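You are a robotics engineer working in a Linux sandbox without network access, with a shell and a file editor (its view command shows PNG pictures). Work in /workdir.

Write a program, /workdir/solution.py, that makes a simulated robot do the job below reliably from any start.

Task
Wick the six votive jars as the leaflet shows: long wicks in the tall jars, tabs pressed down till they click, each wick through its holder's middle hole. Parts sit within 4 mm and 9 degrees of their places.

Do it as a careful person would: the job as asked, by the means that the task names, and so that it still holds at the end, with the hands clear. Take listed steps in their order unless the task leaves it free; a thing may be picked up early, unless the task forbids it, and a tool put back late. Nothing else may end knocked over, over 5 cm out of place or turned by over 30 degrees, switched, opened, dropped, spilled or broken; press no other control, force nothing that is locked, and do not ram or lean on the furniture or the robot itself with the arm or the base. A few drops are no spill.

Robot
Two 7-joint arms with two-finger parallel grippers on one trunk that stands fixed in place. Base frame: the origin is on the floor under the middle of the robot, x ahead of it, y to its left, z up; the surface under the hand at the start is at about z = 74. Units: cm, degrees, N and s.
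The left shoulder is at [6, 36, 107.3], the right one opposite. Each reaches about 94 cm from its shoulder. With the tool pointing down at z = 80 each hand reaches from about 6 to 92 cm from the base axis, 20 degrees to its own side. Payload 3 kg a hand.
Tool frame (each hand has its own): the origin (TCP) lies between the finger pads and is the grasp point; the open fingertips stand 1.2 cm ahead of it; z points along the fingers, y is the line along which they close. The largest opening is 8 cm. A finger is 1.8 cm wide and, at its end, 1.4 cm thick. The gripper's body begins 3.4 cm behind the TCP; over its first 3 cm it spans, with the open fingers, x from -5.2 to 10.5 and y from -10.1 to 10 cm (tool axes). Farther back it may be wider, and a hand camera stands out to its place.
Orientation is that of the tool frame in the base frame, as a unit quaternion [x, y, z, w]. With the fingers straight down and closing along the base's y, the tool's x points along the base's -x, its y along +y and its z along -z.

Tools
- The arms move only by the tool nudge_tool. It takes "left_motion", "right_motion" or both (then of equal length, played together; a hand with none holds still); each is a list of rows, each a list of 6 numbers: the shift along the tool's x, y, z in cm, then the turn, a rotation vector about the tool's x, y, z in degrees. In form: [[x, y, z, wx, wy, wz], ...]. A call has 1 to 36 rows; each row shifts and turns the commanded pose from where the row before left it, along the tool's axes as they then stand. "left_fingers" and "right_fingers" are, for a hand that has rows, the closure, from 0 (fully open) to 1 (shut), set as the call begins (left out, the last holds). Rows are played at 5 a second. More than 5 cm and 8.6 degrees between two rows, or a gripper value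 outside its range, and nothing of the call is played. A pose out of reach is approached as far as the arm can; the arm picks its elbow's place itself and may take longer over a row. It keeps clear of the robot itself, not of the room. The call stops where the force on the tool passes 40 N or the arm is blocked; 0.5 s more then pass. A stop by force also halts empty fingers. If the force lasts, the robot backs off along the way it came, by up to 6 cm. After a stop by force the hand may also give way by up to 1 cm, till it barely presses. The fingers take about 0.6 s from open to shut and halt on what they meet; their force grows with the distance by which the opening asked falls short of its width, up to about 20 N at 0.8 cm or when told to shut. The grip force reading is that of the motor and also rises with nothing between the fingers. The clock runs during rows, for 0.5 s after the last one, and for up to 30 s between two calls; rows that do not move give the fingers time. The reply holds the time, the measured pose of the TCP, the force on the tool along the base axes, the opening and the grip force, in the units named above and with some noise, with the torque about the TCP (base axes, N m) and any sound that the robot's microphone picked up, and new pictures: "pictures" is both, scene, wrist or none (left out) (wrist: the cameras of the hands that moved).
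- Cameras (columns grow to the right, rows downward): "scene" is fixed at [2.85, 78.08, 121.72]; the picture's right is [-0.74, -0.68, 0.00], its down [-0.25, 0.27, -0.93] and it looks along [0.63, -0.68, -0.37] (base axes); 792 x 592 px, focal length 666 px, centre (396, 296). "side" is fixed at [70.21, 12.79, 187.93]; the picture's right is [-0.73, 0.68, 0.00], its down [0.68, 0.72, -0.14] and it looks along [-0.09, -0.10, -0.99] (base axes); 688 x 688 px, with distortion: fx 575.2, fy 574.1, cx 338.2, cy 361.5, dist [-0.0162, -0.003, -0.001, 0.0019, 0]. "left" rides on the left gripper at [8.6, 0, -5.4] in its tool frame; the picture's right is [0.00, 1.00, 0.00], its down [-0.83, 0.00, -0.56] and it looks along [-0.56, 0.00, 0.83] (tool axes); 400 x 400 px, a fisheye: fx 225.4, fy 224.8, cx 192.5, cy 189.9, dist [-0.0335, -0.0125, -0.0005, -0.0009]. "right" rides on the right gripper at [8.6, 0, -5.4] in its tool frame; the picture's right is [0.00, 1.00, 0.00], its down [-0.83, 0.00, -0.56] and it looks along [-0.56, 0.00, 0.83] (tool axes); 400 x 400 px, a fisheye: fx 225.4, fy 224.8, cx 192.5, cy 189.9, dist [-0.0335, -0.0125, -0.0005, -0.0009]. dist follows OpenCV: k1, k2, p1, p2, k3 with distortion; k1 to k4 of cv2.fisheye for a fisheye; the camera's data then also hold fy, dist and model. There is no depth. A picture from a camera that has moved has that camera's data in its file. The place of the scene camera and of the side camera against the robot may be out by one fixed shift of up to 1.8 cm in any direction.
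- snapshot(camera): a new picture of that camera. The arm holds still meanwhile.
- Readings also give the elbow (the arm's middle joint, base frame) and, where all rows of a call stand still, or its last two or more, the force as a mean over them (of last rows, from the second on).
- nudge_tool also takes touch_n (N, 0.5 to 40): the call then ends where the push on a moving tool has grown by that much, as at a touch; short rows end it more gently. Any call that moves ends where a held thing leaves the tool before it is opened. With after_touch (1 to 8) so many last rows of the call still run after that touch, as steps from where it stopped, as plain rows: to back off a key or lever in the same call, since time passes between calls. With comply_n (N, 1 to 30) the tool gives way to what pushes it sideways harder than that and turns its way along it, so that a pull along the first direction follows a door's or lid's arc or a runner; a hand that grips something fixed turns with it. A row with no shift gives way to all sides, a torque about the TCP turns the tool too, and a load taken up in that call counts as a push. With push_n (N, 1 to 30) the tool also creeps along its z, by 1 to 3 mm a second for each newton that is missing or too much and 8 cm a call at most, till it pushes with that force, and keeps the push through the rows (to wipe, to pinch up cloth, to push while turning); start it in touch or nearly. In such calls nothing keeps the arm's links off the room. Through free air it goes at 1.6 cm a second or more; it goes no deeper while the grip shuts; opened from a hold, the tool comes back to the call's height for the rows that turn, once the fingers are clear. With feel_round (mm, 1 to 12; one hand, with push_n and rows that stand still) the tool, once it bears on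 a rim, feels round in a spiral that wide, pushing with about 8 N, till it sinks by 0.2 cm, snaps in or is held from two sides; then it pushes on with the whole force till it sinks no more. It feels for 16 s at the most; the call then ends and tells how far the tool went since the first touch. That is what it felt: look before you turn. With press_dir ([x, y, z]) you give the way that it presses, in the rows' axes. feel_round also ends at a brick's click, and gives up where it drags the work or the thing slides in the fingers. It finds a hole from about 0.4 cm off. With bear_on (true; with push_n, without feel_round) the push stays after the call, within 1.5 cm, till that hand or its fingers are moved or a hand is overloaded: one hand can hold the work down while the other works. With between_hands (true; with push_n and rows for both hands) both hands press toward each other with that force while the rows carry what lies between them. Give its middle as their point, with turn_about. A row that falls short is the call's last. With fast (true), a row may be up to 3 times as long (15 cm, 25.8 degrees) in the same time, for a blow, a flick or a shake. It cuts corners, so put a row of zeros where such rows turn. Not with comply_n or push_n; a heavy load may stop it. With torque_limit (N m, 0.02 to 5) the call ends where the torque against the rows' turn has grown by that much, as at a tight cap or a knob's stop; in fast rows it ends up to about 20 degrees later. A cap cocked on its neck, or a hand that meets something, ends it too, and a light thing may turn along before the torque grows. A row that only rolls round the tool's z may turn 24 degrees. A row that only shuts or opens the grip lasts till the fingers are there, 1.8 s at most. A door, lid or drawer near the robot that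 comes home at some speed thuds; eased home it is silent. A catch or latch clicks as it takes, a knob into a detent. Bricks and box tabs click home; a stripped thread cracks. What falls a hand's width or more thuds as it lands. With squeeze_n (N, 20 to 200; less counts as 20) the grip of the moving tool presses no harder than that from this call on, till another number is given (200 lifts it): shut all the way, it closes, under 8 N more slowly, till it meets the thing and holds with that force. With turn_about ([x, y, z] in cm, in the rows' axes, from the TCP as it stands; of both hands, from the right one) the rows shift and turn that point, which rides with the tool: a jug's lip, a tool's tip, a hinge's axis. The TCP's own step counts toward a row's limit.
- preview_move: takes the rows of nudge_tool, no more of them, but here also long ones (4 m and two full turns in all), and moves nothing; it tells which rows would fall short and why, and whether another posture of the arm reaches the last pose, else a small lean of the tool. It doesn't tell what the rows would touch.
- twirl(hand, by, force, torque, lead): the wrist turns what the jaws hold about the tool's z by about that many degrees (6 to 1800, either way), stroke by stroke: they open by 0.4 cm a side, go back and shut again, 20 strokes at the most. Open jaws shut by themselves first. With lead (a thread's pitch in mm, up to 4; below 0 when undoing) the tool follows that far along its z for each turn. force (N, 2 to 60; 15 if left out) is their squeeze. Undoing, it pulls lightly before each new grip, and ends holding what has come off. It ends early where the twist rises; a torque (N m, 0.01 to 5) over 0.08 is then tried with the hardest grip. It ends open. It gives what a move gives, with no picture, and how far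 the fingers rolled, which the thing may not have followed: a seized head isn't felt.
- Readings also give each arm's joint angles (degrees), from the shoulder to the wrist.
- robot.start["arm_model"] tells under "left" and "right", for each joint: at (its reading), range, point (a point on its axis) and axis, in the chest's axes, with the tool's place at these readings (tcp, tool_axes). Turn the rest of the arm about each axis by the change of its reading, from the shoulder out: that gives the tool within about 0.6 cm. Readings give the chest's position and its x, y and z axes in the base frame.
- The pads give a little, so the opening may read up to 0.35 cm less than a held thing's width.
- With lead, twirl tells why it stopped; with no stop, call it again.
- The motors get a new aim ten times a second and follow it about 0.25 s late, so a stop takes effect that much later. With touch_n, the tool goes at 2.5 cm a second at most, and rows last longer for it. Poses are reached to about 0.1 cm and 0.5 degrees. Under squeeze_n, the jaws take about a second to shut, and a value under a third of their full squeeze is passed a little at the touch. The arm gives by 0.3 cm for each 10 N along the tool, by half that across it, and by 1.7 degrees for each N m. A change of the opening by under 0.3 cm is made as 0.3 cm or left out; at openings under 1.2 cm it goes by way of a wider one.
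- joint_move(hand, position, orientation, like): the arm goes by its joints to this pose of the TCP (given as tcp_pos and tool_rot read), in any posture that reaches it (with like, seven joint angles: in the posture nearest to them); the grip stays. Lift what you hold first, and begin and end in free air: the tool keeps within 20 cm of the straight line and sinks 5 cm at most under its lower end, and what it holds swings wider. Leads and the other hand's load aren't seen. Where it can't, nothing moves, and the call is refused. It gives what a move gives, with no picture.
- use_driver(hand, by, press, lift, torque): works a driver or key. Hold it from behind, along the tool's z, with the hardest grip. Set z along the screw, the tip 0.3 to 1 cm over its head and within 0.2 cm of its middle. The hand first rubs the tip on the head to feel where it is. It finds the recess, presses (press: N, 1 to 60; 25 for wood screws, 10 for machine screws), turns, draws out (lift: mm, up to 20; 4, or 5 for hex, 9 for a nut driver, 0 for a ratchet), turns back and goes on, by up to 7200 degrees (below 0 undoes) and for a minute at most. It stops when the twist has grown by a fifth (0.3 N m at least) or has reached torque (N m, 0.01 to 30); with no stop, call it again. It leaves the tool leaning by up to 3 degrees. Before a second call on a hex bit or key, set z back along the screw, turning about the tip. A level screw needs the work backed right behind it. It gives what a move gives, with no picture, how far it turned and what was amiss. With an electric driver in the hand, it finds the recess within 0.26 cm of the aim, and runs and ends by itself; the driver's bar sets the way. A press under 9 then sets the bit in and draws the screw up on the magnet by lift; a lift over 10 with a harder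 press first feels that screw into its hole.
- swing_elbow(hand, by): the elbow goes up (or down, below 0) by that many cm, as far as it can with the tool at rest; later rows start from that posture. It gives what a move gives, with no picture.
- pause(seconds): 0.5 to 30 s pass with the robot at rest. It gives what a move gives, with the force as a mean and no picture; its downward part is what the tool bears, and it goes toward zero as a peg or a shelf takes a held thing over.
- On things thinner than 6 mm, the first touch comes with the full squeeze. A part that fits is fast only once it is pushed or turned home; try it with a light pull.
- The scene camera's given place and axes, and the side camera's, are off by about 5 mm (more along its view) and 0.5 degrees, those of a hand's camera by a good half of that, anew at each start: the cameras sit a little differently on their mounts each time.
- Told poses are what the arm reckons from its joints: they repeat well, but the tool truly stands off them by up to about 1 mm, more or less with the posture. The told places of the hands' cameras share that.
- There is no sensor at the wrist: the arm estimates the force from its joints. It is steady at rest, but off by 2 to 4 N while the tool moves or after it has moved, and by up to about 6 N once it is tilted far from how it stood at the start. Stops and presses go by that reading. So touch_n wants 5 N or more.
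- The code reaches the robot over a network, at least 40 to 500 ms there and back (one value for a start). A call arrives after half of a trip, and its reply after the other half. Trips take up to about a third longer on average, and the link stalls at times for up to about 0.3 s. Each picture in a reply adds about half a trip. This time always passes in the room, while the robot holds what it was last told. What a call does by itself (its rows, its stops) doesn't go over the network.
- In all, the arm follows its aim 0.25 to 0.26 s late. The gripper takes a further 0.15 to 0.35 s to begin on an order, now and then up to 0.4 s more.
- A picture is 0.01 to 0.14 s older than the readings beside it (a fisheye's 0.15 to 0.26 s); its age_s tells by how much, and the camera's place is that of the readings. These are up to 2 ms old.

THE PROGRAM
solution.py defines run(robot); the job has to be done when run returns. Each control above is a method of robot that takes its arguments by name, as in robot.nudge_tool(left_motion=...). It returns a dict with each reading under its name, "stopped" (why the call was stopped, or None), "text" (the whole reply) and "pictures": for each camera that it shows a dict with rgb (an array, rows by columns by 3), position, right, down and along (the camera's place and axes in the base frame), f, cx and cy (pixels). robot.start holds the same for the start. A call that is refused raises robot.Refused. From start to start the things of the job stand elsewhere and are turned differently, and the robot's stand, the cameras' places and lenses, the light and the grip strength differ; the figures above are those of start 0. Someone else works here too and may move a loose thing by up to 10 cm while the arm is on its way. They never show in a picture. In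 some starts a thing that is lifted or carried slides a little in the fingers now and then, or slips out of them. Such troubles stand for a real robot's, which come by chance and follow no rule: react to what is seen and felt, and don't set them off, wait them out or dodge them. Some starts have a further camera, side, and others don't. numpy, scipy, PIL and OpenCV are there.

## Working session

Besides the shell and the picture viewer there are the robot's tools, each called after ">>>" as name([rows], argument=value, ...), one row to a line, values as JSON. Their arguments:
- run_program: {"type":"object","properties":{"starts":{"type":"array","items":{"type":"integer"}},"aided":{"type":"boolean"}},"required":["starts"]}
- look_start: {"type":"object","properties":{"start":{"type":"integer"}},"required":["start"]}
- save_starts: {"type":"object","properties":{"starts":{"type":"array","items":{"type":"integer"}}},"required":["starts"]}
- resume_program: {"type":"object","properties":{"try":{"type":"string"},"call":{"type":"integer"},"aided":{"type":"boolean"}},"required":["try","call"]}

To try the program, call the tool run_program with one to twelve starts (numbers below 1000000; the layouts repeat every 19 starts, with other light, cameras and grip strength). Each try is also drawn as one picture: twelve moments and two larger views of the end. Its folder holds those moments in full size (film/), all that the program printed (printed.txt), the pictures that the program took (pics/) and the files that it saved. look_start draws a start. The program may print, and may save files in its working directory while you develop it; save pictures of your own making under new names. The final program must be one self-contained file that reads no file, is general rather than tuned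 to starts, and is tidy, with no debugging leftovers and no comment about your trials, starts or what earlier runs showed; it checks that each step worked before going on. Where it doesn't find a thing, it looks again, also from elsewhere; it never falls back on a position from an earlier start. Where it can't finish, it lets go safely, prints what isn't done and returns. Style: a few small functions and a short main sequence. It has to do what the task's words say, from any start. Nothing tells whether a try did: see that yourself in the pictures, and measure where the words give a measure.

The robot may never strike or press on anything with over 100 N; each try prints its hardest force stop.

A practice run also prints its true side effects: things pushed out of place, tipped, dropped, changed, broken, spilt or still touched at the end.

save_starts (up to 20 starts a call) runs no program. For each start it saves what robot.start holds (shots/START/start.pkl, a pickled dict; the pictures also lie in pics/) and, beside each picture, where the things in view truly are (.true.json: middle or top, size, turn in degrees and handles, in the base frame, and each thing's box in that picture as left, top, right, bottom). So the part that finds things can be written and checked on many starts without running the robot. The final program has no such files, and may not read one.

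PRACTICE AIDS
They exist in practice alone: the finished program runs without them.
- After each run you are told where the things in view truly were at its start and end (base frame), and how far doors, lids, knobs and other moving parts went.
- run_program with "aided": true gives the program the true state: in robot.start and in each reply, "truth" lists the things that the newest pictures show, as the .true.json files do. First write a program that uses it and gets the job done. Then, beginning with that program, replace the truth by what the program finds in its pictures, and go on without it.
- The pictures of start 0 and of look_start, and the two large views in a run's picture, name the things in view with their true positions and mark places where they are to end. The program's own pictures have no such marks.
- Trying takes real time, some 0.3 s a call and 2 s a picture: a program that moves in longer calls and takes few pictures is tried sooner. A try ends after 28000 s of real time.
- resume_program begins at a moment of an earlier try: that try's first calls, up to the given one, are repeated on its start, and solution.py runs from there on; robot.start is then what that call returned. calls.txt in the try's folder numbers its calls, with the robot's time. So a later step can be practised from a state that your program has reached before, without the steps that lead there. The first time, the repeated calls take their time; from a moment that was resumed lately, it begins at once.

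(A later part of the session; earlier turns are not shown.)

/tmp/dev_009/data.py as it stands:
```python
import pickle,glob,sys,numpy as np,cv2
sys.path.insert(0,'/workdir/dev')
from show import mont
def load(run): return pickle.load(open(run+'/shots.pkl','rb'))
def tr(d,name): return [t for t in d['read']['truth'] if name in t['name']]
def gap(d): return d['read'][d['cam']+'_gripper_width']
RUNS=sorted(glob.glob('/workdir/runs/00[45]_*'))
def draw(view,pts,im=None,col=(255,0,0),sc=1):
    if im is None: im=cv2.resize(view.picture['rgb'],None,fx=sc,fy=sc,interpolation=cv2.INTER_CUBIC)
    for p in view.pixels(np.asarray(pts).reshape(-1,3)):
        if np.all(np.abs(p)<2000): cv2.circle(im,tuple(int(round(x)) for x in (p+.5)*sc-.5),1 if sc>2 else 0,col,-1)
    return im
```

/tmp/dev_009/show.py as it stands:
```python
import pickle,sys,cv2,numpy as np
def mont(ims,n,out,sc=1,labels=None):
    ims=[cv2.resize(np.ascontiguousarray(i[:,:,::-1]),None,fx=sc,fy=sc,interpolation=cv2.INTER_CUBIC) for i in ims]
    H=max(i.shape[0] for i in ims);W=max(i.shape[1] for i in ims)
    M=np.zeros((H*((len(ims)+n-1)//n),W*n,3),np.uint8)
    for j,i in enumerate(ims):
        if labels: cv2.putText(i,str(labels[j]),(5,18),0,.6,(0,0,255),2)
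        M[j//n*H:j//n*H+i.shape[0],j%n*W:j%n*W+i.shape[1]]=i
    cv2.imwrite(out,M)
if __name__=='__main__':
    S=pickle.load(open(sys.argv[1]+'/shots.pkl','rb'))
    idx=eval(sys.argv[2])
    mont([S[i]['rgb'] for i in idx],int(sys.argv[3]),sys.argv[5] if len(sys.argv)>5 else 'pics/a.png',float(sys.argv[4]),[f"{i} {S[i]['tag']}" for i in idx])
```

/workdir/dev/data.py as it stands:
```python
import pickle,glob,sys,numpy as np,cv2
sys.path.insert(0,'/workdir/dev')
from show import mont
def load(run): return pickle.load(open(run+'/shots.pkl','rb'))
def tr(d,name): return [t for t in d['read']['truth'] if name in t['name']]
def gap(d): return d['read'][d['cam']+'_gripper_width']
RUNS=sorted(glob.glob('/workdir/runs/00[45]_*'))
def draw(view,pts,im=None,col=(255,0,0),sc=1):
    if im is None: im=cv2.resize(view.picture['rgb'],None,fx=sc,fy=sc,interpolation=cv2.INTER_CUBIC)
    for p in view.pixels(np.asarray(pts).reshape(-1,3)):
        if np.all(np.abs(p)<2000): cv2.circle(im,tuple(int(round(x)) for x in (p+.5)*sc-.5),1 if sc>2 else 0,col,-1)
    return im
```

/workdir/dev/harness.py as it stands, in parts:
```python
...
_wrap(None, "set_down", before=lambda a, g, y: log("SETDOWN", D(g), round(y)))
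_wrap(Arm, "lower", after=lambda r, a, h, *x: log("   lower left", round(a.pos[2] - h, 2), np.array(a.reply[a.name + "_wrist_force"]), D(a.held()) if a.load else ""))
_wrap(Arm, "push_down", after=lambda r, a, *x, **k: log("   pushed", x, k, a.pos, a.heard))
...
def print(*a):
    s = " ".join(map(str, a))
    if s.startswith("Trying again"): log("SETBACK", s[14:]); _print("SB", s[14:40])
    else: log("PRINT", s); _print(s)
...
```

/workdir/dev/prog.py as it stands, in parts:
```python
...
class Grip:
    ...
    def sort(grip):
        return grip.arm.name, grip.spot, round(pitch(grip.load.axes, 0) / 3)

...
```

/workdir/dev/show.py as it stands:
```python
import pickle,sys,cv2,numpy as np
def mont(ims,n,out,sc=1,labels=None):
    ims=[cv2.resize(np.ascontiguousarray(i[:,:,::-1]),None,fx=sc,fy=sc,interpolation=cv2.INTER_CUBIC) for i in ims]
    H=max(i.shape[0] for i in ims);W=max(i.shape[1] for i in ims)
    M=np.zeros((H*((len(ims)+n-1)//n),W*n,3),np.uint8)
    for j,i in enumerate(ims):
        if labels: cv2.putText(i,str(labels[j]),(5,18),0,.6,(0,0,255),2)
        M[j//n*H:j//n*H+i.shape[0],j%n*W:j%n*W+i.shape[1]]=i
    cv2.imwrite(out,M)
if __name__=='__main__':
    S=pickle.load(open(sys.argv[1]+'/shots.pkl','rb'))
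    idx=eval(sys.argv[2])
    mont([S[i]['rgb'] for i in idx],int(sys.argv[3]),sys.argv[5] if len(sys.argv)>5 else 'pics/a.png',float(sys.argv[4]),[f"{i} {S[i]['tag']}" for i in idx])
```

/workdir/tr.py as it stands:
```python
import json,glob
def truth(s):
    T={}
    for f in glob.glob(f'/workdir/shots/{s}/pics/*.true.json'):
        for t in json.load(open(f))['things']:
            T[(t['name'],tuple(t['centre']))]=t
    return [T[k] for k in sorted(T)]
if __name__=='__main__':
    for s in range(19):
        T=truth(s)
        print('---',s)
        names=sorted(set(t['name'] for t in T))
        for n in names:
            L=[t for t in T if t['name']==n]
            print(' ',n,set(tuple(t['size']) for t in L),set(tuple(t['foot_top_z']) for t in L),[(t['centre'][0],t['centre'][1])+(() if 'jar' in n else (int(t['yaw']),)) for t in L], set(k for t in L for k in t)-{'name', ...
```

```bash
cd /workdir; cat dev/p3.py
```

```text
# ---------------------------------------------------------------- looking round

SURVEY = [[(68, 15, 0), (76, 35, -90), (68, 62, -90), (68, 52, 0), (52, 62, 0), (48, 30, 0), (68, -20, 0), (52, -20, 0)],
          [(50, -8, -60), (70, -10, 90), (72, 25, 70), (70, 58, 60), (45, 60, -60), (45, 20, 60)]]


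def find_jars(views, scene):
    """The upright jars on the table that most views agree on, at most three of a kind."""
    def support(jar):
        return jar.score + sum(other.score for other in jars if np.linalg.norm(other.pos - jar.pos) < 1.3)

    places = FIELD[scene.top]
    places = places[scene.distance(places + (TABLE + 1) * UP, scene.fixed["table"], *scene.loose) > 2]
    jars = []
    for view, kind in product(views, ("tall jar", "short jar")):
        pos = places[apart(places, view.eye) < 38] + (TABLE + LENGTH[kind]) * UP
        found = scores([view], kind, pos, np.broadcast_to(np.eye(3), (len(pos), 3, 3)), 2)
        jars += [fit([view], Thing(kind, pos[index], np.eye(3)), (0.3, 0.3, 0))
                 for index in peaks(pos, found, 5, 0.12)[:4]]
    kept = []
    for jar in sorted((jar for jar in jars if jar.score > 0.3), key=support, reverse=True):
        if sum(other.kind == jar.kind for other in kept) < 3 and all(apart(jar.pos, other.pos) > 5 for other in kept):
            kept.append(jar)
    return kept


def find_board(views):
    wood = materials(views, BOARD_TOP)["wood"]
    return find_slab(views, "board", wood, ~wood)


def map_table(scene, views):
    """Finds the board, the strip, the rack, the leaflet and the jars; tells whether all are there."""
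    seen, board = materials(views, BOARD_TOP), find_board(views)
    strip = board and find_slab(views, "strip", seen["wood"] & ~covered(board, 1), seen["table"])
    rack = find_slab(views, "rack", 0.5 * seen["grey"] + seen["dark"], seen["table"])
    if not (board and strip and rack):
        return False
    scene.fixed.update(board=board, strip=strip, rack=rack, leaflet=find_leaflet(views))
    scene.top = materials(views, TABLE)["top"]
    scene.loose = find_jars(views, scene)
    return len(scene.loose) == 6


def survey(arms, scene):
    """Looks the table over from high up."""
    views = []
    for places in SURVEY:
        for x, y, yaw in places:
            views += arms[0 if y > 0 else 1].looks_from([np.array([x, y, 104, yaw, -20])])
        if map_table(scene, views):
            break
    if "board" not in scene.fixed:
        raise Unfinished("the board, the wick strip and the holder rack weren't all found")
    strip, rack = scene.fixed["strip"], scene.fixed["rack"]
    scene.loose += [holder_in_slot(rack, slot) for slot in RACK_SLOTS]
    scene.loose += [Thing("long wick", at_height(hole, STRIP_FLOOR + LENGTH["long wick"]), np.eye(3))
                    for hole in strip.point(STRIP_HOLES)]


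def calibrate_camera(arm, rack):
    """Looks at the holders from all round, near and far; gives the views."""
    slot = min(rack.point(RACK_SLOTS[1:5]), key=lambda slot: apart(slot, arm.shoulder))
    views = []
    for turns in ((-90, 0, 90), (45, -45), (70, 20, -20, -70)):
        views += arm.look_at(slot, turns, 0, 16) + arm.look_at(slot, turns[-1:], -25, 26)
        if views and calibrate(views, rack):
            return views
    raise Unfinished(f"the {arm.name} hand's camera doesn't see the holders clearly")


def count_wicks(arm):
    """Looks along the strip, from more sides until all its wicks are made out."""
    scene, views = arm.scene, []
    for turns, reach in (((-40, 40), 24), ((70, 0, -70), 21), ((20, -20), 28)):
        views += arm.look_at(scene.fixed["strip"].pos + 4 * UP, turns, 0, reach)
        scene.fixed["strip"] = strip = fit(views, scene.fixed["strip"], *CLOSELY)
        wicks = find_wicks(views, strip)
        lacking = [kind for kind in ("long wick", "short wick") for _ in range(3 - sum(w.kind == kind for w in wicks))]
        if not lacking:
            break
    scene.missing += [Thing(kind, strip.pos, np.eye(3)) for kind in lacking]
    return wicks


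def take_stock(arms, scene):
    """Sets the hand cameras right, and with them measures the rack, the wicks and the board closely."""
    left, right = arms
    scene.fixed["rack"] = rack = fit(calibrate_camera(right, scene.fixed["rack"]), scene.fixed["rack"], *CLOSELY)
    jars = [part for part in scene.loose if family(part.kind) == "jar"]
    scene.loose = jars + count_wicks(right) + [holder_in_slot(rack, slot) for slot in RACK_SLOTS]
    calibrate_camera(left, rack)
    measure_board(left)
    scene.stations = stations_of(scene.fixed["board"])


def measure_board(arm):
    """Measures the board anew, also if it has been shifted; gives the views."""
    old = arm.scene.fixed["board"]
    views = arm.look_at(old.pos, (-45, 45), -25, 25)
    board = confirm(views, old) or find_board(views + arm.look_at(old.pos, (0,), -30, 36))
    if board:
        arm.scene.move_board(replace(board, axes=turned(old.yaw + wrap(board.yaw - old.yaw, 180))))
    return views


# ---------------------------------------------------------------- searching for a lost part

def resting_ways(kind):
    """Sets of axes for the ways in which a part may lie flat or propped up."""
    for lean in RESTING_LEANS[family(kind)] + PROPPED_LEANS[family(kind)]:
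        yield turned(np.arange(0, 360 if lean % 180 else 180 if kind == "holder" else 1, 12.0), lean)


def sweep(views, scene, kind, perches):
    """The resting poses for a part that all the views, or any one of them, suggest most strongly."""
    guesses = []
    for attitudes in resting_ways(kind):
        pos = np.vstack([perches + resting(kind, np.zeros(3), axes, 0).pos for axes in attitudes])
        axes = np.repeat(attitudes, len(perches), axis=0)
        each = [scores([view], kind, pos, axes, 2) for view in views]
        for found in (np.mean(each, axis=0), *each):
            ranked = (Thing(kind, pos[index], axes[index]) for index in np.argsort(-found)[:400])
            fresh = (guess for guess in ranked if not any(alike(guess, other) for other in guesses))
            for guess in islice(filter(scene.is_free, fresh), 4):
                guesses.append(guess)
    return guesses


def locate(views, part):
    """A part's pose in all respects, from a guess at it."""
    pivot, spin = centre(part.kind), 0 if is_round(part) else 4
    flat = fit(views, part, (0.3, 0.3, 0), (0, 0, 4 if part.lean > 5 else spin), pivot=pivot)
    free = fit(views, part, (0.4, 0.4, 0.6), (6, 9, spin), part.axes, pivot, (2,) * 6 + (1,) * 3)
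    best = max(flat, free, key=lambda guess: guess.score)
    return fit(views, best, (0.15, 0.15, 0.3), (2, 3, spin / 2), best.axes, pivot, (1,) * 6)


def unexplained(views, scene):
    """The views without the holders and wicks that are known, which are easily taken for another."""
    pieces = [part.point(piece) for part in scene.things() if part.kind == "holder" for piece in HOLDER_PIECES]
    pieces += [part.point(lattice((-0.3, 0.3), (-0.3, 0.3), (0, -LENGTH[part.kind])))
               for part in scene.things() if family(part.kind) == "wick"]
    return [view.without(pieces) for view in views]


def look_alikes(part):
    """The part, and the same tipped or turned over."""
    pivot = centre(part.kind) * is_round(part)
    return [part.swung(pivot, angle * part.axes[:, 1]) for angle in (0, 20, -20, 180, 160, 200)]


def likeliest(views, scene, guesses):
    """The parts that guesses lead to, the best first; a holder on a jar hardly stands out, and gets an allowance."""
    parts = [*filter(scene.is_free, (scene.settled(locate(views, guess)) for guess in guesses))]
    parts = [replace(part, score=part.score + 0.2) if part.kind == "holder" and part.lean < 6
             and part.pos[2] > POCKET_FLOOR + LENGTH["short jar"] - 0.5 else part for part in parts]
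    return [parts[index] for index in peaks([*map(middle, parts)], np.array([part.score for part in parts]), 2, 0)]


def examine(arm, guess):
    """Looks closely at what may be a lost part; gives its pose, or None if it isn't one."""
    views = unexplained(arm.look_at(middle(guess), (90, 0, -90), -10, 20), arm.scene)
    parts = likeliest(views, arm.scene, look_alikes(guess)) if views else []
    return parts[0] if parts and parts[0].score > SURELY[family(guess.kind)] else None


def nearest_arm(arms, target):
    return min(arms, key=lambda arm: arm.viewpoint(target, heading(target - arm.shoulder), -20, 28)[0] + arm.parked)


def search(arms, scene, kind, place):
    """Looks for a part round a place; tells whether it is found."""
    target = at_height(place, BOARD_TOP)
    arm = nearest_arm(arms, target)
    views = unexplained(arm.look_at(target, (0,), -30, 28) + arm.look_at(target, (-60, 60), 0, 28), scene)
    guesses = sweep(views, scene, kind, scene.perches(target, 17)) if views else []
    for guess in likeliest(views, scene, guesses)[:2]:
        part = guess.score > 0.7 * SURELY[family(kind)] and examine(arm, guess)
        if part:
            scene.loose.append(replace(part, stray=True))
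            return True
    return False


def search_table(arms, scene, goal):
    start = scene.last_seen.get(goal.kind, goal.pos)
    places = sorted(FIELD[10::45, 10::45][scene.top[10::45, 10::45]], key=lambda place: apart(place, start))
    return any(search(arms, scene, goal.kind, place) for place in places)


# ---------------------------------------------------------------- handling

def pick(grip):
    """Takes a part after a last look at it."""
    arm, scene = grip.arm, grip.arm.scene
    part = confirm([arm.look_from(raised(grip.pose, 5), grip.gap)], grip.part)
    if not part:
        scene.lose(grip.part)
        arm.miss(grip.pose, f"a {grip.part.kind} isn't where it was")
    scene.swap(grip.part, part)
    if apart(part.pos, grip.part.pos) > 1:
        raise Setback(f"a {part.kind} has moved")
    turn = heading(part.axes @ grip.part.axes[0])
    pose = arm.unwound(grip.pose + np.r_[part.point(grip.spot) - grip.part.point(grip.spot), turn, 0])
    arm.settle(raised(pose, 2.5))
    deeper = 0.3 * any(apart(part.pos, failed.part.pos) < 2 for failed in scene.fumbles)
    if arm.lower(pose[2], 7, deeper) < 0.5:
        arm.set_gap(0)
        if 0.6 * grip.width - 0.03 < arm.gap < grip.width + 0.35:
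            scene.loose.remove(part)
            load = arm.into_tool(part.swung(grip.spot, grip.skew * UP))
            arm.load = arm.as_taken = load.shifted(-load.point(grip.spot)[1] * EY)
            arm.grip = replace(grip, width=arm.gap)
            return
        arm.set_gap(grip.gap)
    scene.lose(part)
    scene.fumbles.append(grip)
    raise Setback(f"the fingers didn't get hold of a {part.kind}")


def check_load(arm, view):
    """Measures the held part in the fingers, where it may have slid."""
    arm.load = arm.as_taken
    held, frame = arm.held(), turned(arm.aim[3])
    if held.kind == "holder":
        seen = fit([view], held, (0, 0.1, 0), frame=frame)
        sure = seen.score > 0.35 and apart(seen.pos, held.pos) < 0.25
    elif family(held.kind) == "jar":
        seen = fit([view], held, (0.3, 0.05, 0.3), (0, 3, 0), frame, arm.grip.spot)
        unmoved = fit([view], held, (0.03, 0.03, 0.03), blurs=(1, 1))
        sure = seen.score > max(unmoved.score + 0.12, CLEARLY["jar"]) and np.linalg.norm(seen.pos - held.pos) < 1
    else:
        foot = Thing("tab", held.point([0, 0, -LENGTH[held.kind]]), held.axes)
        tab = fit([view], foot, (0.1, 0.4, 0), frame=view.axes.T)
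        seen = held.shifted(tab.pos - foot.pos)
        sure = tab.score > CLEARLY["tab"] and np.linalg.norm(tab.pos - foot.pos) > 0.2
    if sure:
        arm.load = arm.into_tool(seen)


def release(arm, part):
    """Lets go, rises clear and notes where the part is seen then."""
    scene, arm.load = arm.scene, None
    arm.set_gap(arm.grip.width + HANDLING[family(part.kind)].release)
    scene.loose.append(part)
    seen = confirm([arm.look_from(raised(arm.aim, 5))], part)
    if not seen:
        scene.lose(part)
        raise Setback(f"a {part.kind} isn't where it was let go")
    scene.swap(part, replace(seen, stray=True))


def set_down(arm, rest, yaw):
    """Puts the held part on a free spot of the table."""
    check_load(arm, arm.look_from(raised(pose_for(arm.load, rest, yaw), 2)))
    pose = pose_for(arm.load, rest, arm.aim[3])
    arm.settle(raised(pose, 1))
    arm.lower(pose[2], 5, 0.5 + HANDLING[family(rest.kind)].drop, 0.3)
    release(arm, rest)


def seat_jar(arm, station, yaw):
    """Lowers the held jar into its pocket, whose sloping edge guides it the last bit."""
    scene = arm.scene
    for _ in range(2):
        view = arm.look_from(raised(pose_for(arm.load, station.goal("jar", scene.fixed["board"]), yaw), 3))
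        check_load(arm, view)
        board = confirm([view], scene.fixed["board"])
        if not board:
            raise Setback("the board isn't where it was")
        scene.move_board(board)
        pose = pose_for(arm.load, station.goal("jar", board), arm.aim[3])
        arm.settle(raised(pose, 1.9))
        if arm.lower(pose[2], 6, 0.6) < 1.1:
            return release(arm, station.goal("jar", board))
    raise Setback("a jar didn't go into its pocket")


def press_wick(arm, station, yaw):
    """Presses the held wick's tab into the middle of the jar's floor until it clicks."""
    board = arm.scene.fixed["board"]
    height = LENGTH[station.kinds["jar"]] + 1
    view = arm.look_from(raised(pose_for(arm.load, station.goal("wick", board), yaw), height))
    check_load(arm, view)
    station.parts["jar"] = confirm([view], station.parts["jar"], 0.1) or station.parts["jar"]
    goal = station.goal("wick", board)
    pose, arm.heard = pose_for(arm.load, goal, arm.aim[3]), ""
    for offset in (0, 0.4, -0.4, 0.8, -0.8):
        arm.settle(moved(pose, offset * level(pose[3]) + 1.2 * UP))
        arm.lower(pose[2], 10, 1, 0.3)
        if "snap" not in arm.heard:
            arm.push_down(22)
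        if "snap" in arm.heard:
            arm.load, station.parts["wick"] = None, goal
            arm.set_gap(HANDLING["wick"].release)
            return
        arm.move(raised(arm.aim, 1))
    raise Setback("a wick's tab didn't click")


def thread_holder(arm, station, yaw):
    """Sights the wick and the jar from two sides, and lowers the held holder over the wick onto the rim."""
    board = arm.scene.fixed["board"]
    above = raised(pose_for(arm.load, station.goal("holder", board), yaw), 4.4)
    sides = arm.unwound([moved(above, side * level(yaw + 90)) for side in (3.5, -3.5, 7, -7, 0)])
    sides = sides[arm.stretch(sides) < max(REACH, arm.stretch(sides)[-1] + 0.1)]
    views = list(islice(arm.looks_from(sides), 2)) or [arm.look_from(above)]
    check_load(arm, views[-1])
    station.parts = {step: confirm(views, part, 0.1, 0.25) or part for step, part in station.parts.items()}
    goal = station.goal("holder", board)
    pose = pose_for(arm.load, goal, arm.aim[3])
    for offset in (0, 0.25, -0.25):
        arm.settle(moved(pose, offset * level(yaw) + 3 * UP))
        if arm.lower(pose[2], 5, step=0.4) < 0.5:
            return release(arm, goal)
        arm.move(raised(arm.aim, 1))
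    raise Setback("a holder didn't go over its wick")


FITTING = {"jar": seat_jar, "wick": press_wick, "holder": thread_holder}


# ---------------------------------------------------------------- choosing the next move

def rests(scene, part):
    """Poses on free spots that may bring a part nearer to standing upright within reach, the most useful first."""
    spots, yaws = scene.free_spots(part), (0, 45, 90, 135, 180, 225, 270, 315)
    if is_round(part):
        attitudes = [[np.eye(3)], turned(np.array(yaws), RESTING_LEANS[family(part.kind)][1])]
    else:
        attitudes = [turned(np.array(yaws), lean) for lean in (0, 70, 180)]
    for some in attitudes[:1 if part.lean < 45 else None]:
        yield from (resting(part.kind, spot, axes, TABLE) for spot in spots for axes in some)


def leads_on(arms, part, rest, goal):
    """Whether a part that is put down at a rest can be brought further from there."""
    scene, upright = arms[0].scene, rest.lean < 5
    scene.swap(part, rest)
    options = transfers(grips(arms, rest, upright), goal if upright else resting(rest.kind, middle(rest), np.eye(3), TABLE))
    scene.swap(rest, part)
    return options and (options[0][0] < EASY or not upright)


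def halfway_moves(arms, scene, part, goal):
    skews = HANDLING[family(part.kind)].skews * (part.stray and len(closing_yaws(part)) == 2)
    choices = [grip for skew in (0, *skews) for grip in grips(arms, part, skew=skew)]
    for rest in rests(scene, part) if choices else ():
        for _, grip, pose in transfers(choices, rest)[:1]:
            if rest.lean < part.lean - 6 or leads_on(arms, part, rest, goal):
                yield grip, pose, rest


def direct_moves(arms, parts, goal):
    """(cost, grip, pose) for fitting each part; strays go first, then those that have the shortest way."""
    ranked = sorted(parts, key=lambda part: (not part.stray, apart(part.pos, goal.pos)))
    for arm, (rank, part) in product(arms, enumerate(ranked)):
        for cost, grip, pose in transfers(grips([arm], part, True), goal)[:1]:
            yield cost + 0.6 * rank - 3 * part.stray, grip, pose


def moves(arms, scene, goal):
    """(grip, tool pose, pose of the part) for the ways to get on: right a fallen part, fit one, or pass one on."""
    parts = sorted((part for part in scene.loose if part.kind == goal.kind), key=lambda part: not part.stray)
    standing = [part for part in parts if part.lean < 6]
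    for part in parts:
        if part not in standing:
            yield from halfway_moves(arms, scene, part, goal)
    direct = sorted(direct_moves(arms, standing, goal), key=lambda option: option[0])
    yield from ((grip, pose, goal) for cost, grip, pose in direct if cost < EASY)
    for part in standing:
        yield from halfway_moves(arms, scene, part, goal)
    yield from ((grip, pose, goal) for _, grip, pose in direct)


def next_move(arms, scene, goal):
    """The best move that the robot says it can make; None if there is none."""
    for _ in range(20):
        with suppress(Miss):
            move = next(moves(arms, scene, goal), None)
            if move:
                grip, pose, _ = move
                grip.arm.check_reach(grip.pose, pose)
            return move
    return None


def put_aside(arm):
    """Sets down a part that couldn't be fitted."""
    grip = replace(arm.grip, part=arm.held(), pose=arm.aim)
    for leeway, rest in product((0, 1.5), list(rests(arm.scene, grip.part))):
        for _, _, pose in transfers([grip], rest.shifted(leeway * UP)):
            return set_down(arm, rest, pose[3])
    raise Unfinished(f"there is no room to put down a {grip.part.kind}")


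# ---------------------------------------------------------------- the job

def in_place(part, goal):
    turn = 0 if is_round(part) else abs(wrap(part.yaw - goal.yaw, 180))
    return part.kind == goal.kind and np.linalg.norm(part.pos - goal.pos) < 0.6 and max(part.lean, turn) < 6


def note_progress(scene, station, step):
    """Counts a loose jar or holder that is seen in its place as fitted; a wick counts only by its click."""
    goal = station.goal(step, scene.fixed["board"])
    for part in scene.loose:
        if step != "wick" and in_place(part, goal):
            scene.loose.remove(part)
            station.parts[step] = part
            break
    return step in station.parts


def recover(arms, scene):
    """After a setback: frees the hands, and finds again what is lost."""
    for arm in arms:
        if arm.load:
            put_aside(arm)
            measure_board(arms[0])
    while scene.missing:
        lost = scene.missing.pop()
        if not search(arms, scene, lost.kind, middle(lost)):
            scene.last_seen[lost.kind] = middle(lost)
    for arm in arms:
        arm.untangle()


def advance(arms, scene, station, step):
    """Brings a part to a station, or nearer to it; tells whether there is more to be done for that."""
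    recover(arms, scene)
    if note_progress(scene, station, step):
        return False
    goal = station.goal(step, scene.fixed["board"])
    if not any(part.kind == goal.kind for part in scene.loose):
        return search_table(arms, scene, goal)
    move = next_move(arms, scene, goal)
    if move:
        grip, pose, rest = move
        pick(grip)
        if rest is goal:
            FITTING[step](grip.arm, station, pose[3])
        else:
            set_down(grip.arm, rest, pose[3])
    return bool(move)


def supply(arms, scene, station, step):
    """Fits one part, whatever setbacks there are on the way."""
    for _ in range(12):
        try:
            if not advance(arms, scene, station, step):
                return
        except (Setback, arms[0].robot.Refused) as setback:
            print(f"Trying again: {setback}.")
            scene.setbacks += 1
            if scene.setbacks > MOST_SETBACKS:
                raise Unfinished("too much has gone wrong") from None


def still_there(views, part):
    seen = confirm(views, part, 0.1)
    return seen and in_place(seen, part)


def inspect(arms, scene):
    """Looks the board over, and takes back each holder that isn't seen in its place; tells whether all are."""
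    views = measure_board(arms[0])
    for station in scene.stations:
        holder = station.parts.get("holder")
        if holder and not still_there(views, holder):
            closer = nearest_arm(arms, holder.pos).look_at(holder.pos, (-45, 45), -10, 20)
            if closer and not still_there(closer, holder):
                scene.missing.append(station.parts.pop("holder"))
    return not scene.missing


def in_order(scene, step):
    """The stations, tall ones first but for the holders, and so that no part is carried over finished work."""
    source = np.mean([part.pos for part in scene.loose if family(part.kind) == step] or [np.zeros(3)], axis=0)
    return sorted(scene.stations, key=lambda station: (-LENGTH.get(station.kinds[step], 0),
                                                       -apart(scene.fixed["board"].point(station.pocket), source)))


def fit_all(arms, scene, step):
    """Does one of the leaflet's steps at each station that is ready for it, with a second round for those left."""
    for station in 2 * in_order(scene, step):
        if len(station.parts) == list(FITTING).index(step):
            supply(arms, scene, station, step)


def assemble(arms, scene):
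    for step in FITTING:
        fit_all(arms, scene, step)
    if not inspect(arms, scene):
        fit_all(arms, scene, "holder")
        inspect(arms, scene)


def withdraw(arms):
    """Sets down what is still held, and takes the hands away."""
    for arm in sorted(arms, key=lambda arm: arm.parked):
        with suppress(Setback, Unfinished, arm.robot.Refused):
            if arm.load:
                put_aside(arm)
        with suppress(Setback, arm.robot.Refused):
            arm.park()


def run(robot):
    scene = Scene()
    arms = left, right = Arm(robot, "left", scene), Arm(robot, "right", scene)
    left.other, right.other = right, left
    try:
        survey(arms, scene)
        take_stock(arms, scene)
        assemble(arms, scene)
    except (Setback, Unfinished, robot.Refused) as trouble:
        print("Stopped:", trouble)
    withdraw(arms)
    left_over = [kind for station in scene.stations for step, kind in station.kinds.items() if step not in station.parts]
    print("All six jars are wicked." if scene.stations and not left_over else f"Not fitted: {left_over or 'any part'}")
```

```bash
cd /workdir; sed -i 's/_wrap(Arm, "lower", after=lambda r, a, h, \*x:/_wrap(Arm, "lower", after=lambda r, a, h, *x, **k:/' dev/harness.py; grep -n '"lower"' dev/harness.py | cut -c1-100; cat dev/ev.sh; grep -n -B14 -A14 "stopped on its way" runs/014_start56/log.txt | cut -c1-260 | head -80
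```

```text
99:_wrap(Arm, "lower", after=lambda r, a, h, *x, **k: log("   lower left", round(a.pos[2] - h, 2), n
#!/bin/bash
# ev.sh RUN : events
grep -E "DROP|SEARCHED|SETBACK|SETDOWN|VERDICT|PICK|DONE" /workdir/runs/$1/log.txt | grep -v "stops so far" | sed -E 's/ +/ /g' | awk '/PICK/{p=$0; if(t){print; next}} /DONE/{if(t)print; t=0; next} /DROP/{if(!t)print p; t=1; next} /SETBACK a part slipped/{t=1; print $1,$2,"slip"; next} /PICK/{next} {t=1; print}' | cut -c1-${2:-175}
105- 262.8 #124    got 5.76 <short jar [69.85 50.64 76.7 ] y0 l0 s0.74 | err [-0.05 -0.06  0.  ]>
106- 268.4 #127    shot 33 left [ 62.35  31.48  82.75 -45.     0.33] assemble/fit_all/advance/seat_jar
107- 268.4 #127    load <short jar [62.36 31.49 80.85] y-60 l0 s0.74 | err [-0.14  0.09 -0.05] tilt1> -> <short jar [62.36 31.49 80.85] y-60 l0 s0.74 | err [-0.14  0.09 -0.05] tilt1>
108- 268.4 #127    confirm <board [62.6  26.49 75.1 ] y3 l0 s0.49 | err [-0.2  -0.01  0.  ] dy-0> -> <board [62.6  26.49 75.1 ] y3 l0 s0.45 | err [-0.2  -0.01  0.  ] dy-0>
109- 272.0 #130    lower left -0.01 [1.4 0.1 1.1] <short jar [62.42 31.54 77.69] y-60 l0 s0.74 | err [-0.08  0.04 -0.01]>
110- 276.8 #134    shot 34 left [ 62.42  31.54  84.53 -45.28   0.24] assemble/fit_all/advance/seat_jar/release
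111- 276.8 #134    confirm <short jar [62.38 31.48 77.7 ] y0 l0 s0.00 | err [-0.12 -0.02  0.  ]> -> <short jar [62.39 31.38 77.7 ] y0 l0 s0.68 | err [-0.11 -0.12  0.  ]>
112- 276.8 #134 DONE seat_jar
113- 276.8 #135 PICK left <short jar [50.76 67.12 76.7 ] y0 l0 s0.52 | err [-0.64  0.02  0.  ]> (0, 0, -0.8) [50.76 67.12 78.6  30.    0.  ] gap 8.0 skew 0 cost 0.1
114- 281.8 #137    shot 35 left [50.76 67.12 83.67 30.    0.  ] assemble/fit_all/advance/pick
115- 281.8 #137    confirm <short jar [50.76 67.12 76.7 ] y0 l0 s0.52 | err [-0.64  0.02  0.  ]> -> <short jar [51.33 66.99 76.7 ] y0 l0 s0.73 | err [-0.07 -0.11  0.  ]>
116- 285.2 #140    lower left 0.02 [ 0.5 -1.  -0.8] 
117- 287.0 #141    got 5.76 <short jar [51.33 66.99 76.7 ] y0 l0 s0.73 | err [-0.07 -0.11  0.  ]>
118- 289.7 #143    !! [] stopped in row 6 (left hand): the force on the tool passed its limit at 40 N (the readings
119: 289.7 #143    miss left [72.36 31.93 82.62 45.    0.14] the arm was stopped on its way
120: 289.7 #143 SETBACK the arm was stopped on its way.
121- 289.7 #143 SETDOWN <short jar [58.  48.  76.7] y0 l0 s0.00 | err [  2.2 -11.9   0. ]> 15
122- 292.8 #145    shot 36 left [57.99 48.   80.62 15.    0.14] assemble/fit_all/advance/recover/put_aside/set_down
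123- 292.8 #145    load <short jar [58.02 48.01 78.66] y-15 l0 s0.73 | err [  1.82 -10.79   1.96]> -> <short jar [58.02 48.01 78.66] y-15 l0 s0.73 | err [  1.82 -10.79   1.96]>
124- 296.2 #148    lower left -0.52 [-1.  -0.9  2.8] <short jar [57.93 48.03 76.18] y-15 l0 s0.73 | err [  1.73 -10.77  -0.52]>
125- 301.1 #152    shot 37 left [57.99 48.   83.19 15.    0.14] assemble/fit_all/advance/recover/put_aside/set_down/release
126- 301.1 #152    confirm <short jar [58.  48.  76.7] y0 l0 s0.00 | err [  1.8 -10.8   0. ]> -> None
127- 301.1 #152 SETBACK a short jar isn't where it was let go.
128- 301.1 #152 SEARCH short jar [58.  48.  76.7] [([56.2, 58.8, 76.7], -21.0, 0)]
129- 306.0 #155    shot 38 left [ 60.63  48.61  95.15  12.99 -30.  ] assemble/fit_all/advance/recover/search/look_at/looks_from
130- 310.9 #157    shot 39 left [ 53.13  53.22  94.11 -47.01   0.  ] assemble/fit_all/advance/recover/search/look_at/looks_from
131- 319.1 #159    shot 40 left [55.91 41.18 93.97 72.99  0.  ] assemble/fit_all/advance/recover/search/look_at/looks_from
132- 319.1 #159    likeliest 
133-        <short jar [56.14 58.73 76.7 ] y-0 l0 s0.57 | err [-0.06 -0.07  0.  ]> 
134-        <short jar [51.94 31.57 79.  ] y-80 l110 s0.29 | err [-0.56  0.67  1.3 ] tilt0> 
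```

```bash
cd /workdir; sed -n 118p runs/014_start56/log.txt; sed -n 134,150p runs/014_start56/log.txt | cut -c1-220; sed -n 1,48p runs/014_start56/log.txt | grep -v shot | cut -c1-200; cat runs/014_start56/printed.txt | head; sed -n 140,150p runs/014_start56/calls.txt | cut -c1-400; cat /tmp/tr.py; cat dev/sh.py
```

```text
 289.7 #143    !! [] stopped in row 6 (left hand): the force on the tool passed its limit at 40 N (the readings
        <short jar [51.94 31.57 79.  ] y-80 l110 s0.29 | err [-0.56  0.67  1.3 ] tilt0> 
        <short jar [52.35 32.33 83.27] y-92 l84 s0.26 | err [-0.15  1.43  5.57] tilt0>
 341.2 #161    shot 41 left [ 56.41  58.12  89.1  114.39 -10.  ] assemble/fit_all/advance/recover/search/examine/look_at/looks_from
 347.8 #163    shot 42 left [ 55.53  58.45  88.21  24.39 -10.  ] assemble/fit_all/advance/recover/search/examine/look_at/looks_from
 354.3 #165    shot 43 left [ 55.86  59.34  88.14 -65.61 -10.  ] assemble/fit_all/advance/recover/search/examine/look_at/looks_from
 354.3 #165    likeliest 
        <short jar [56.19 58.68 76.7 ] y-0 l0 s0.69 | err [-0.01 -0.12  0.  ]>
 354.3 #165 SEARCHED <short jar [56.19 58.68 76.7 ] y-0 l0 s0.69 | err [-0.01 -0.12  0.  ]>
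 354.3 #166 PICK left <short jar [56.19 58.68 76.7 ] y-0 l0 s0.69 | err [-0.01 -0.12  0.  ]> (0, 0, -0.8) [56.19 58.68 78.6  15.    0.  ] gap 8.0 skew 0 cost 0.1
 362.8 #168    shot 44 left [56.19 58.68 84.03 15.    0.  ] assemble/fit_all/advance/pick
 362.8 #168    confirm <short jar [56.19 58.68 76.7 ] y-0 l0 s0.69 | err [-0.01 -0.12  0.  ]> -> <short jar [56.14 58.69 76.7 ] y-0 l0 s0.72 | err [-0.06 -0.11  0.  ]>
 366.5 #171    lower left 0.05 [-1.9  1.5  0.6] 
 368.6 #172    got 5.71 <short jar [56.13 58.74 76.7 ] y-0 l0 s0.72 | err [-0.07 -0.06  0.  ]>
 375.5 #175    shot 45 left [ 72.36  31.96  82.86 -45.     0.14] assemble/fit_all/advance/seat_jar
 375.5 #175    load <short jar [72.46 32.01 80.96] y-60 l0 s0.72 | err [-0.04  0.11 -0.04]> -> <short jar [72.7  31.6  80.94] y-60 l3 s0.56 | err [ 0.2  -0.3  -0.06] tilt0>
 375.5 #175    confirm <board [62.6  26.49 75.1 ] y3 l0 s0.45 | err [-0.2  -0.01  0.  ] dy-0> -> <board [62.62 26.49 75.1 ] y2 l0 s0.43 | err [-0.18 -0.01  0.  ] dy-1>
 379.7 #179    lower left 1.02 [ 1.1 -0.1  0.1] <short jar [72.38 32.04 78.72] y-60 l0 s0.56 | err [ 0.18 -0.36 -0.08] tilt4>
  37.5 #18 map True 
      <board [62.29 26.55 75.1 ] y3 l0 s0.59 | err [-0.51  0.05  0.  ] dy-0> 
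      <short jar [51.67 51.15 76.7 ] y0 l0 s0.50 | err [-0.53 -0.05  0.  ]> 
      <short jar [69.36 50.7  76.7 ] y0 l0 s0.55 | err [-0.54  0.    0.  ]> 
      <short jar [50.76 67.12 76.7 ] y0 l0 s0.52 | err [-0.64  0.02  0.  ]> 
      <tall jar [80.38 59.71 77.9 ] y0 l0 s0.60 | err [-0.02  0.51 -0.  ]> 
      <tall jar [67.11 81.63 77.9 ] y0 l0 s0.60 | err [-0.09  0.43 -0.  ]> 
      <tall jar [87.25 69.08 77.9 ] y0 l0 s0.48 | err [-0.15  0.58 -0.  ]>
  66.1 #27 calibrate True 4 [0.17 0.22 0.01] [ 0.23 -0.06  0.02]
 124.5 #44 calibrate True 4 [-0.    0.56  0.27] [-0.17  0.15 -0.08]
 141.6 #48    confirm <board [62.29 26.55 75.1 ] y3 l0 s0.59 | err [-0.51  0.05  0.  ] dy-0> -> <board [62.66 26.44 75.1 ] y3 l0 s0.67 | err [-0.14 -0.06  0.  ] dy-0>
 141.6 #48 board <board [62.66 26.44 75.1 ] y3 l0 s0.67 | err [-0.14 -0.06  0.  ] dy-0>
 141.6 #48 stock 
      <board [62.66 26.44 75.1 ] y3 l0 s0.67 | err [-0.14 -0.06  0.  ] dy-0> 
      <short jar [51.67 51.15 76.7 ] y0 l0 s0.50 | err [-0.53 -0.05  0.  ]> 
      <short jar [69.36 50.7  76.7 ] y0 l0 s0.55 | err [-0.54  0.    0.  ]> 
      <short jar [50.76 67.12 76.7 ] y0 l0 s0.52 | err [-0.64  0.02  0.  ]> 
      <tall jar [80.38 59.71 77.9 ] y0 l0 s0.60 | err [-0.02  0.51 -0.  ]> 
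      <tall jar [67.11 81.63 77.9 ] y0 l0 s0.60 | err [-0.09  0.43 -0.  ]> 
      <tall jar [87.25 69.08 77.9 ] y0 l0 s0.48 | err [-0.15  0.58 -0.  ]> 
      <short wick [72.39 -9.87 78.55] y0 l0 s0.63> 
      <short wick [73.02 -5.9  78.55] y0 l0 s0.65> 
      <short wick [73.7  -1.98 78.55] y0 l0 s0.60> 
      <long wick [74.29  1.99 79.75] y0 l0 s0.62 | err [-0.01 -0.01  0.05]> 
      <long wick [74.92  5.88 79.75] y0 l0 s0.61 | err [ 0.02 -0.02  0.05]> 
      <long wick [75.62  9.87 79.75] y0 l0 s0.51 | err [ 0.02 -0.03  0.05]> 
      <holder [ 61.8  -12.94  76.45] y-177 l0 s0.00 | err [ 0.   -0.04 -0.05] dy-0> 
      <holder [61.58 -8.65 76.45] y-177 l0 s0.00 | err [ 0.08 -0.05 -0.05] dy-0> 
SB the arm was stopped on its
SB a short jar isn't where it
CRASH  File "solution.py", line 1363, in thread_holder
    if arm.lower(pose[2], 5, step=0.4) < 0.5:
       ~~~~~~~~~^^^^^^^^^^^^^^^^^^^^^^
  File "solution.py", line 1645, in g
    if after: after(r, *a, **k)
              ~~~~~^^^^^^^^^^^^
TypeError: <lambda>() got an unexpected keyword argument 'step'

140 285.2 s nudge_tool
141 287.0 s nudge_tool
142 288.1 s nudge_tool
143 289.7 s nudge_tool
144 291.7 s nudge_tool
145 292.8 s nudge_tool
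146 293.7 s nudge_tool
147 294.5 s nudge_tool
148 296.2 s nudge_tool
149 298.0 s nudge_tool
150 299.3 s nudge_tool
import sys; sys.path.insert(0,'dev')
from data import *
S=load(sys.argv[1]); last=None; c=np.array(eval(sys.argv[2]))
for i,d in enumerate(S):
    T=[(t['name'][:12],t['centre'],t['tilt']) for t in d['read']['truth'] if np.linalg.norm(np.array(t['centre'][:2])-c)<2.5]
    if T!=last: print(i,d['call'],d['tag'][-30:],T)
    last=T
"""sh.py RUN i j k [zoom x0 y0 size]"""
import sys; sys.path.insert(0,'/workdir/dev')
from data import *
S=load('runs/'+sys.argv[1]); ids=eval(sys.argv[2]); x,y,n=eval(sys.argv[3]) if sys.argv[3:] else (0,0,400); out=int(sys.argv[4]) if sys.argv[4:] else 500
ims=[cv2.resize(S[i]['rgb'][y:y+n,x:x+n],(out,out),interpolation=cv2.INTER_CUBIC) for i in ids]
c=min(len(ims),3 if len(ims)!=4 else 2); ims+= [ims[0]*0]*(-len(ims)%c)
cv2.imwrite('/tmp/v.png',np.vstack([np.hstack(ims[i:i+c]) for i in range(0,len(ims),c)])[...,::-1])
```

```bash
cd /workdir; cat dev/data.py | head -40; python - <<'E'
import sys; sys.path.insert(0,'dev')
from data import *
S=load('runs/014_start56')
for i in (35,36,37):
    r=S[i]['read']; print(i,{k:v for k,v in r.items() if k.startswith('left') or k in('stopped','heard')})
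    print([(t['name'][:8],t['centre'],t['tilt']) for t in r['truth'] if 'jar' in t['name']])
E
ls runs/014_start56; python dev/sh.py 014_start56 "[35,36,37]"
```

```text
import pickle,glob,sys,numpy as np,cv2
sys.path.insert(0,'/workdir/dev')
from show import mont
def load(run): return pickle.load(open(run+'/shots.pkl','rb'))
def tr(d,name): return [t for t in d['read']['truth'] if name in t['name']]
def gap(d): return d['read'][d['cam']+'_gripper_width']
RUNS=sorted(glob.glob('/workdir/runs/00[45]_*'))
def draw(view,pts,im=None,col=(255,0,0),sc=1):
    if im is None: im=cv2.resize(view.picture['rgb'],None,fx=sc,fy=sc,interpolation=cv2.INTER_CUBIC)
    for p in view.pixels(np.asarray(pts).reshape(-1,3)):
        if np.all(np.abs(p)<2000): cv2.circle(im,tuple(int(round(x)) for x in (p+.5)*sc-.5),1 if sc>2 else 0,col,-1)
    return im
35 {'stopped': None, 'left_tcp_pos': [50.67, 67.03, 83.83], 'left_tool_rot': [-0.26, 0.966, 0.001, 0.001], 'left_wrist_force': [-0.4, 0.1, 0.5], 'left_mean force': [-0.3, 0.05, 0.56], 'left_ft_torque': [0.16, 0.0, 0.04], 'left_gripper_width': 7.97, 'left_finger_force': 0.1, 'left_joint angles': [0.1, 26.0, -33.3, 127.5, 26.2, 32.9, -22.8], 'left_elbow': [26.09, 40.51, 132.7], "left joints allow a turn about the tool's z of": [240.0, -160.0]}
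[('tall vot', [53.0, 21.0, 78.9], 0), ('tall vot', [62.9, 21.5, 78.9], 0), ('tall vot', [72.9, 21.9, 78.9], 0), ('short vo', [62.5, 31.5, 77.7], 0), ('short vo', [51.4, 67.1, 76.7], 0), ('short vo', [52.5, 30.9, 77.7], 0)]
36 {'stopped': None, 'left_tcp_pos': [58.02, 48.02, 80.58], 'left_tool_rot': [-0.131, 0.991, -0.001, 0.0], 'left_wrist_force': [1.4, -0.7, -1.2], 'left_mean force': [1.25, -0.74, -1.22], 'left_ft_torque': [0.16, 0.37, 0.03], 'left_gripper_width': 5.88, 'left_finger_force': 0.0, 'left_joint angles': [14.3, 27.8, -25.0, 128.9, 25.1, 27.8, -15.6], 'left_elbow': [27.5, 34.09, 131.79], "left joints allow a turn about the tool's z of": [250.0, -160.0]}
[('tall vot', [53.0, 21.0, 78.9], 0), ('tall vot', [62.9, 21.5, 78.9], 0), ('tall vot', [72.9, 21.9, 78.9], 0), ('short vo', [62.5, 31.5, 77.7], 0), ('short vo', [56.2, 58.8, 76.7], 0), ('short vo', [52.5, 30.9, 77.7], 0)]
37 {'stopped': None, 'left_tcp_pos': [57.94, 47.99, 83.1], 'left_tool_rot': [-0.131, 0.991, 0.002, 0.003], 'left_wrist_force': [0.3, -0.5, -0.2], 'left_mean force': [0.25, -0.55, -0.13], 'left_ft_torque': [0.18, 0.19, -0.07], 'left_gripper_width': 6.96, 'left_finger_force': 0.0, 'left_joint angles': [16.2, 24.1, -27.3, 130.2, 21.7, 29.5, -13.0], 'left_elbow': [25.9, 34.19, 133.22], "left joints allow a turn about the tool's z of": [250.0, -160.0]}
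[('tall vot', [53.0, 21.0, 78.9], 0), ('tall vot', [62.9, 21.5, 78.9], 0), ('tall vot', [72.9, 21.9, 78.9], 0), ('short vo', [62.5, 31.5, 77.7], 0), ('short vo', [56.2, 58.8, 76.7], 0), ('short vo', [52.5, 30.9, 77.7], 0)]
calls.txt
film
film.png
log.txt
pics
printed.txt
shots.pkl
solution.py
```

View /tmp/v.png

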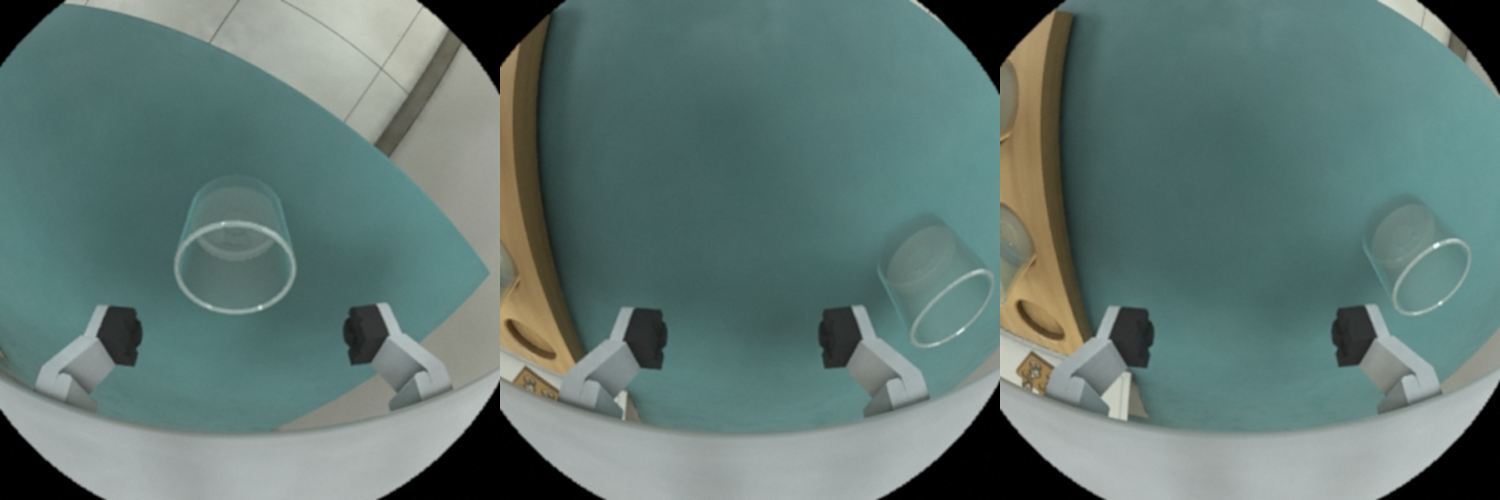

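```bash
cd /workdir; sed -n 147,158p runs/014_start56/log.txt | cut -c1-250; python dev/sh.py 014_start56 "[45,46]" "(80,120,260)" 600; python - <<'E'
import sys,glob; sys.path.insert(0,'dev')
from data import *
import collections
F=collections.defaultdict(list)
for run in sorted(glob.glob('runs/013_*')+glob.glob('runs/014_*')):
    for d in load(run):
        t=d['tag'].split('/')
        k=[x for x in t if x in('seat_jar','press_wick','thread_holder','set_down')]
        if k and 'release' not in t: F[k[0]].append(d['read'][d['cam']+'_finger_force'])
for k,v in F.items(): print(k,len(v),np.sort(v)[:8],np.median(v),max(v))
E
grep -h "load <.* jar" runs/01[34]_*/log.txt | awk -F' -> ' '{split($1,a,"load "); if (a[2]!=$2) print substr($0,1,250)}'; grep -h "load <.* jar" runs/01[34]_*/log.txt | wc -l
```

```text
 375.5 #175    shot 45 left [ 72.36  31.96  82.86 -45.     0.14] assemble/fit_all/advance/seat_jar
 375.5 #175    load <short jar [72.46 32.01 80.96] y-60 l0 s0.72 | err [-0.04  0.11 -0.04]> -> <short jar [72.7  31.6  80.94] y-60 l3 s0.56 | err [ 0.2  -0.3  -0.06] tilt0>
 375.5 #175    confirm <board [62.6  26.49 75.1 ] y3 l0 s0.45 | err [-0.2  -0.01  0.  ] dy-0> -> <board [62.62 26.49 75.1 ] y2 l0 s0.43 | err [-0.18 -0.01  0.  ] dy-1>
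 379.7 #179    lower left 1.02 [ 1.1 -0.1  0.1] <short jar [72.38 32.04 78.72] y-60 l0 s0.56 | err [ 0.18 -0.36 -0.08] tilt4>
 384.6 #183    shot 46 left [ 72.21  32.4   85.71 -44.81  -2.89] assemble/fit_all/advance/seat_jar/release
 384.6 #183    confirm <short jar [72.41 31.9  77.7 ] y0 l0 s0.00 | err [-0.19 -0.1   0.  ]> -> <short jar [72.51 31.91 77.7 ] y0 l0 s0.73 | err [-0.09 -0.09  0.  ]>
 384.6 #183 DONE seat_jar
 384.6 #184 PICK left <long wick [75.62  9.87 79.75] y0 l0 s0.51 | err [ 0.02 -0.03  0.05]> (0, 0, -0.7) [ 75.62   9.87  84.3  -15.     0.  ] gap 2.41 skew 0 cost 0.1
 391.6 #187    shot 47 left [ 75.62   9.87  89.3  -15.     0.  ] assemble/fit_all/advance/pick
 391.6 #187    confirm <long wick [75.62  9.87 79.75] y0 l0 s0.51 | err [ 0.02 -0.03  0.05]> -> <long wick [75.46  9.8  79.75] y0 l0 s0.70 | err [-0.14 -0.1   0.05]>
 395.3 #190    lower left -0.06 [ 0.7 -3.1  2.3] 
 397.3 #191    got 0.14 <long wick [75.46  9.79 79.75] y-0 l0 s0.70 | err [-0.14 -0.01 -0.05]>
seat_jar 144 [19.8 19.9 20.  20.  20.1 20.5 22.6 22.7] 31.0 44.4
press_wick 144 [19.5 19.6 19.7 19.9 20.  20.5 22.7 22.9] 31.15 44.4
thread_holder 172 [19.7 19.7 19.8 19.9 19.9 20.  20.1 20.1] 31.25 44.7
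set_down 9 [ 0.  22.8 29.7 29.7 30.1 30.3 30.5 31.3] 30.1 35.8
 278.7 #143    load <short jar [48.3  23.21 80.78] y-75 l0 s0.74 | err [-0.2   0.11 -0.02]> -> <short jar [48.21 23.11 80.91] y-75 l0 s0.62 | err [-0.29  0.01  0.11]>
 375.5 #175    load <short jar [72.46 32.01 80.96] y-60 l0 s0.72 | err [-0.04  0.11 -0.04]> -> <short jar [72.7  31.6  80.94] y-60 l3 s0.56 | err [ 0.2  -0.3  -0.06] tilt0>
146
```

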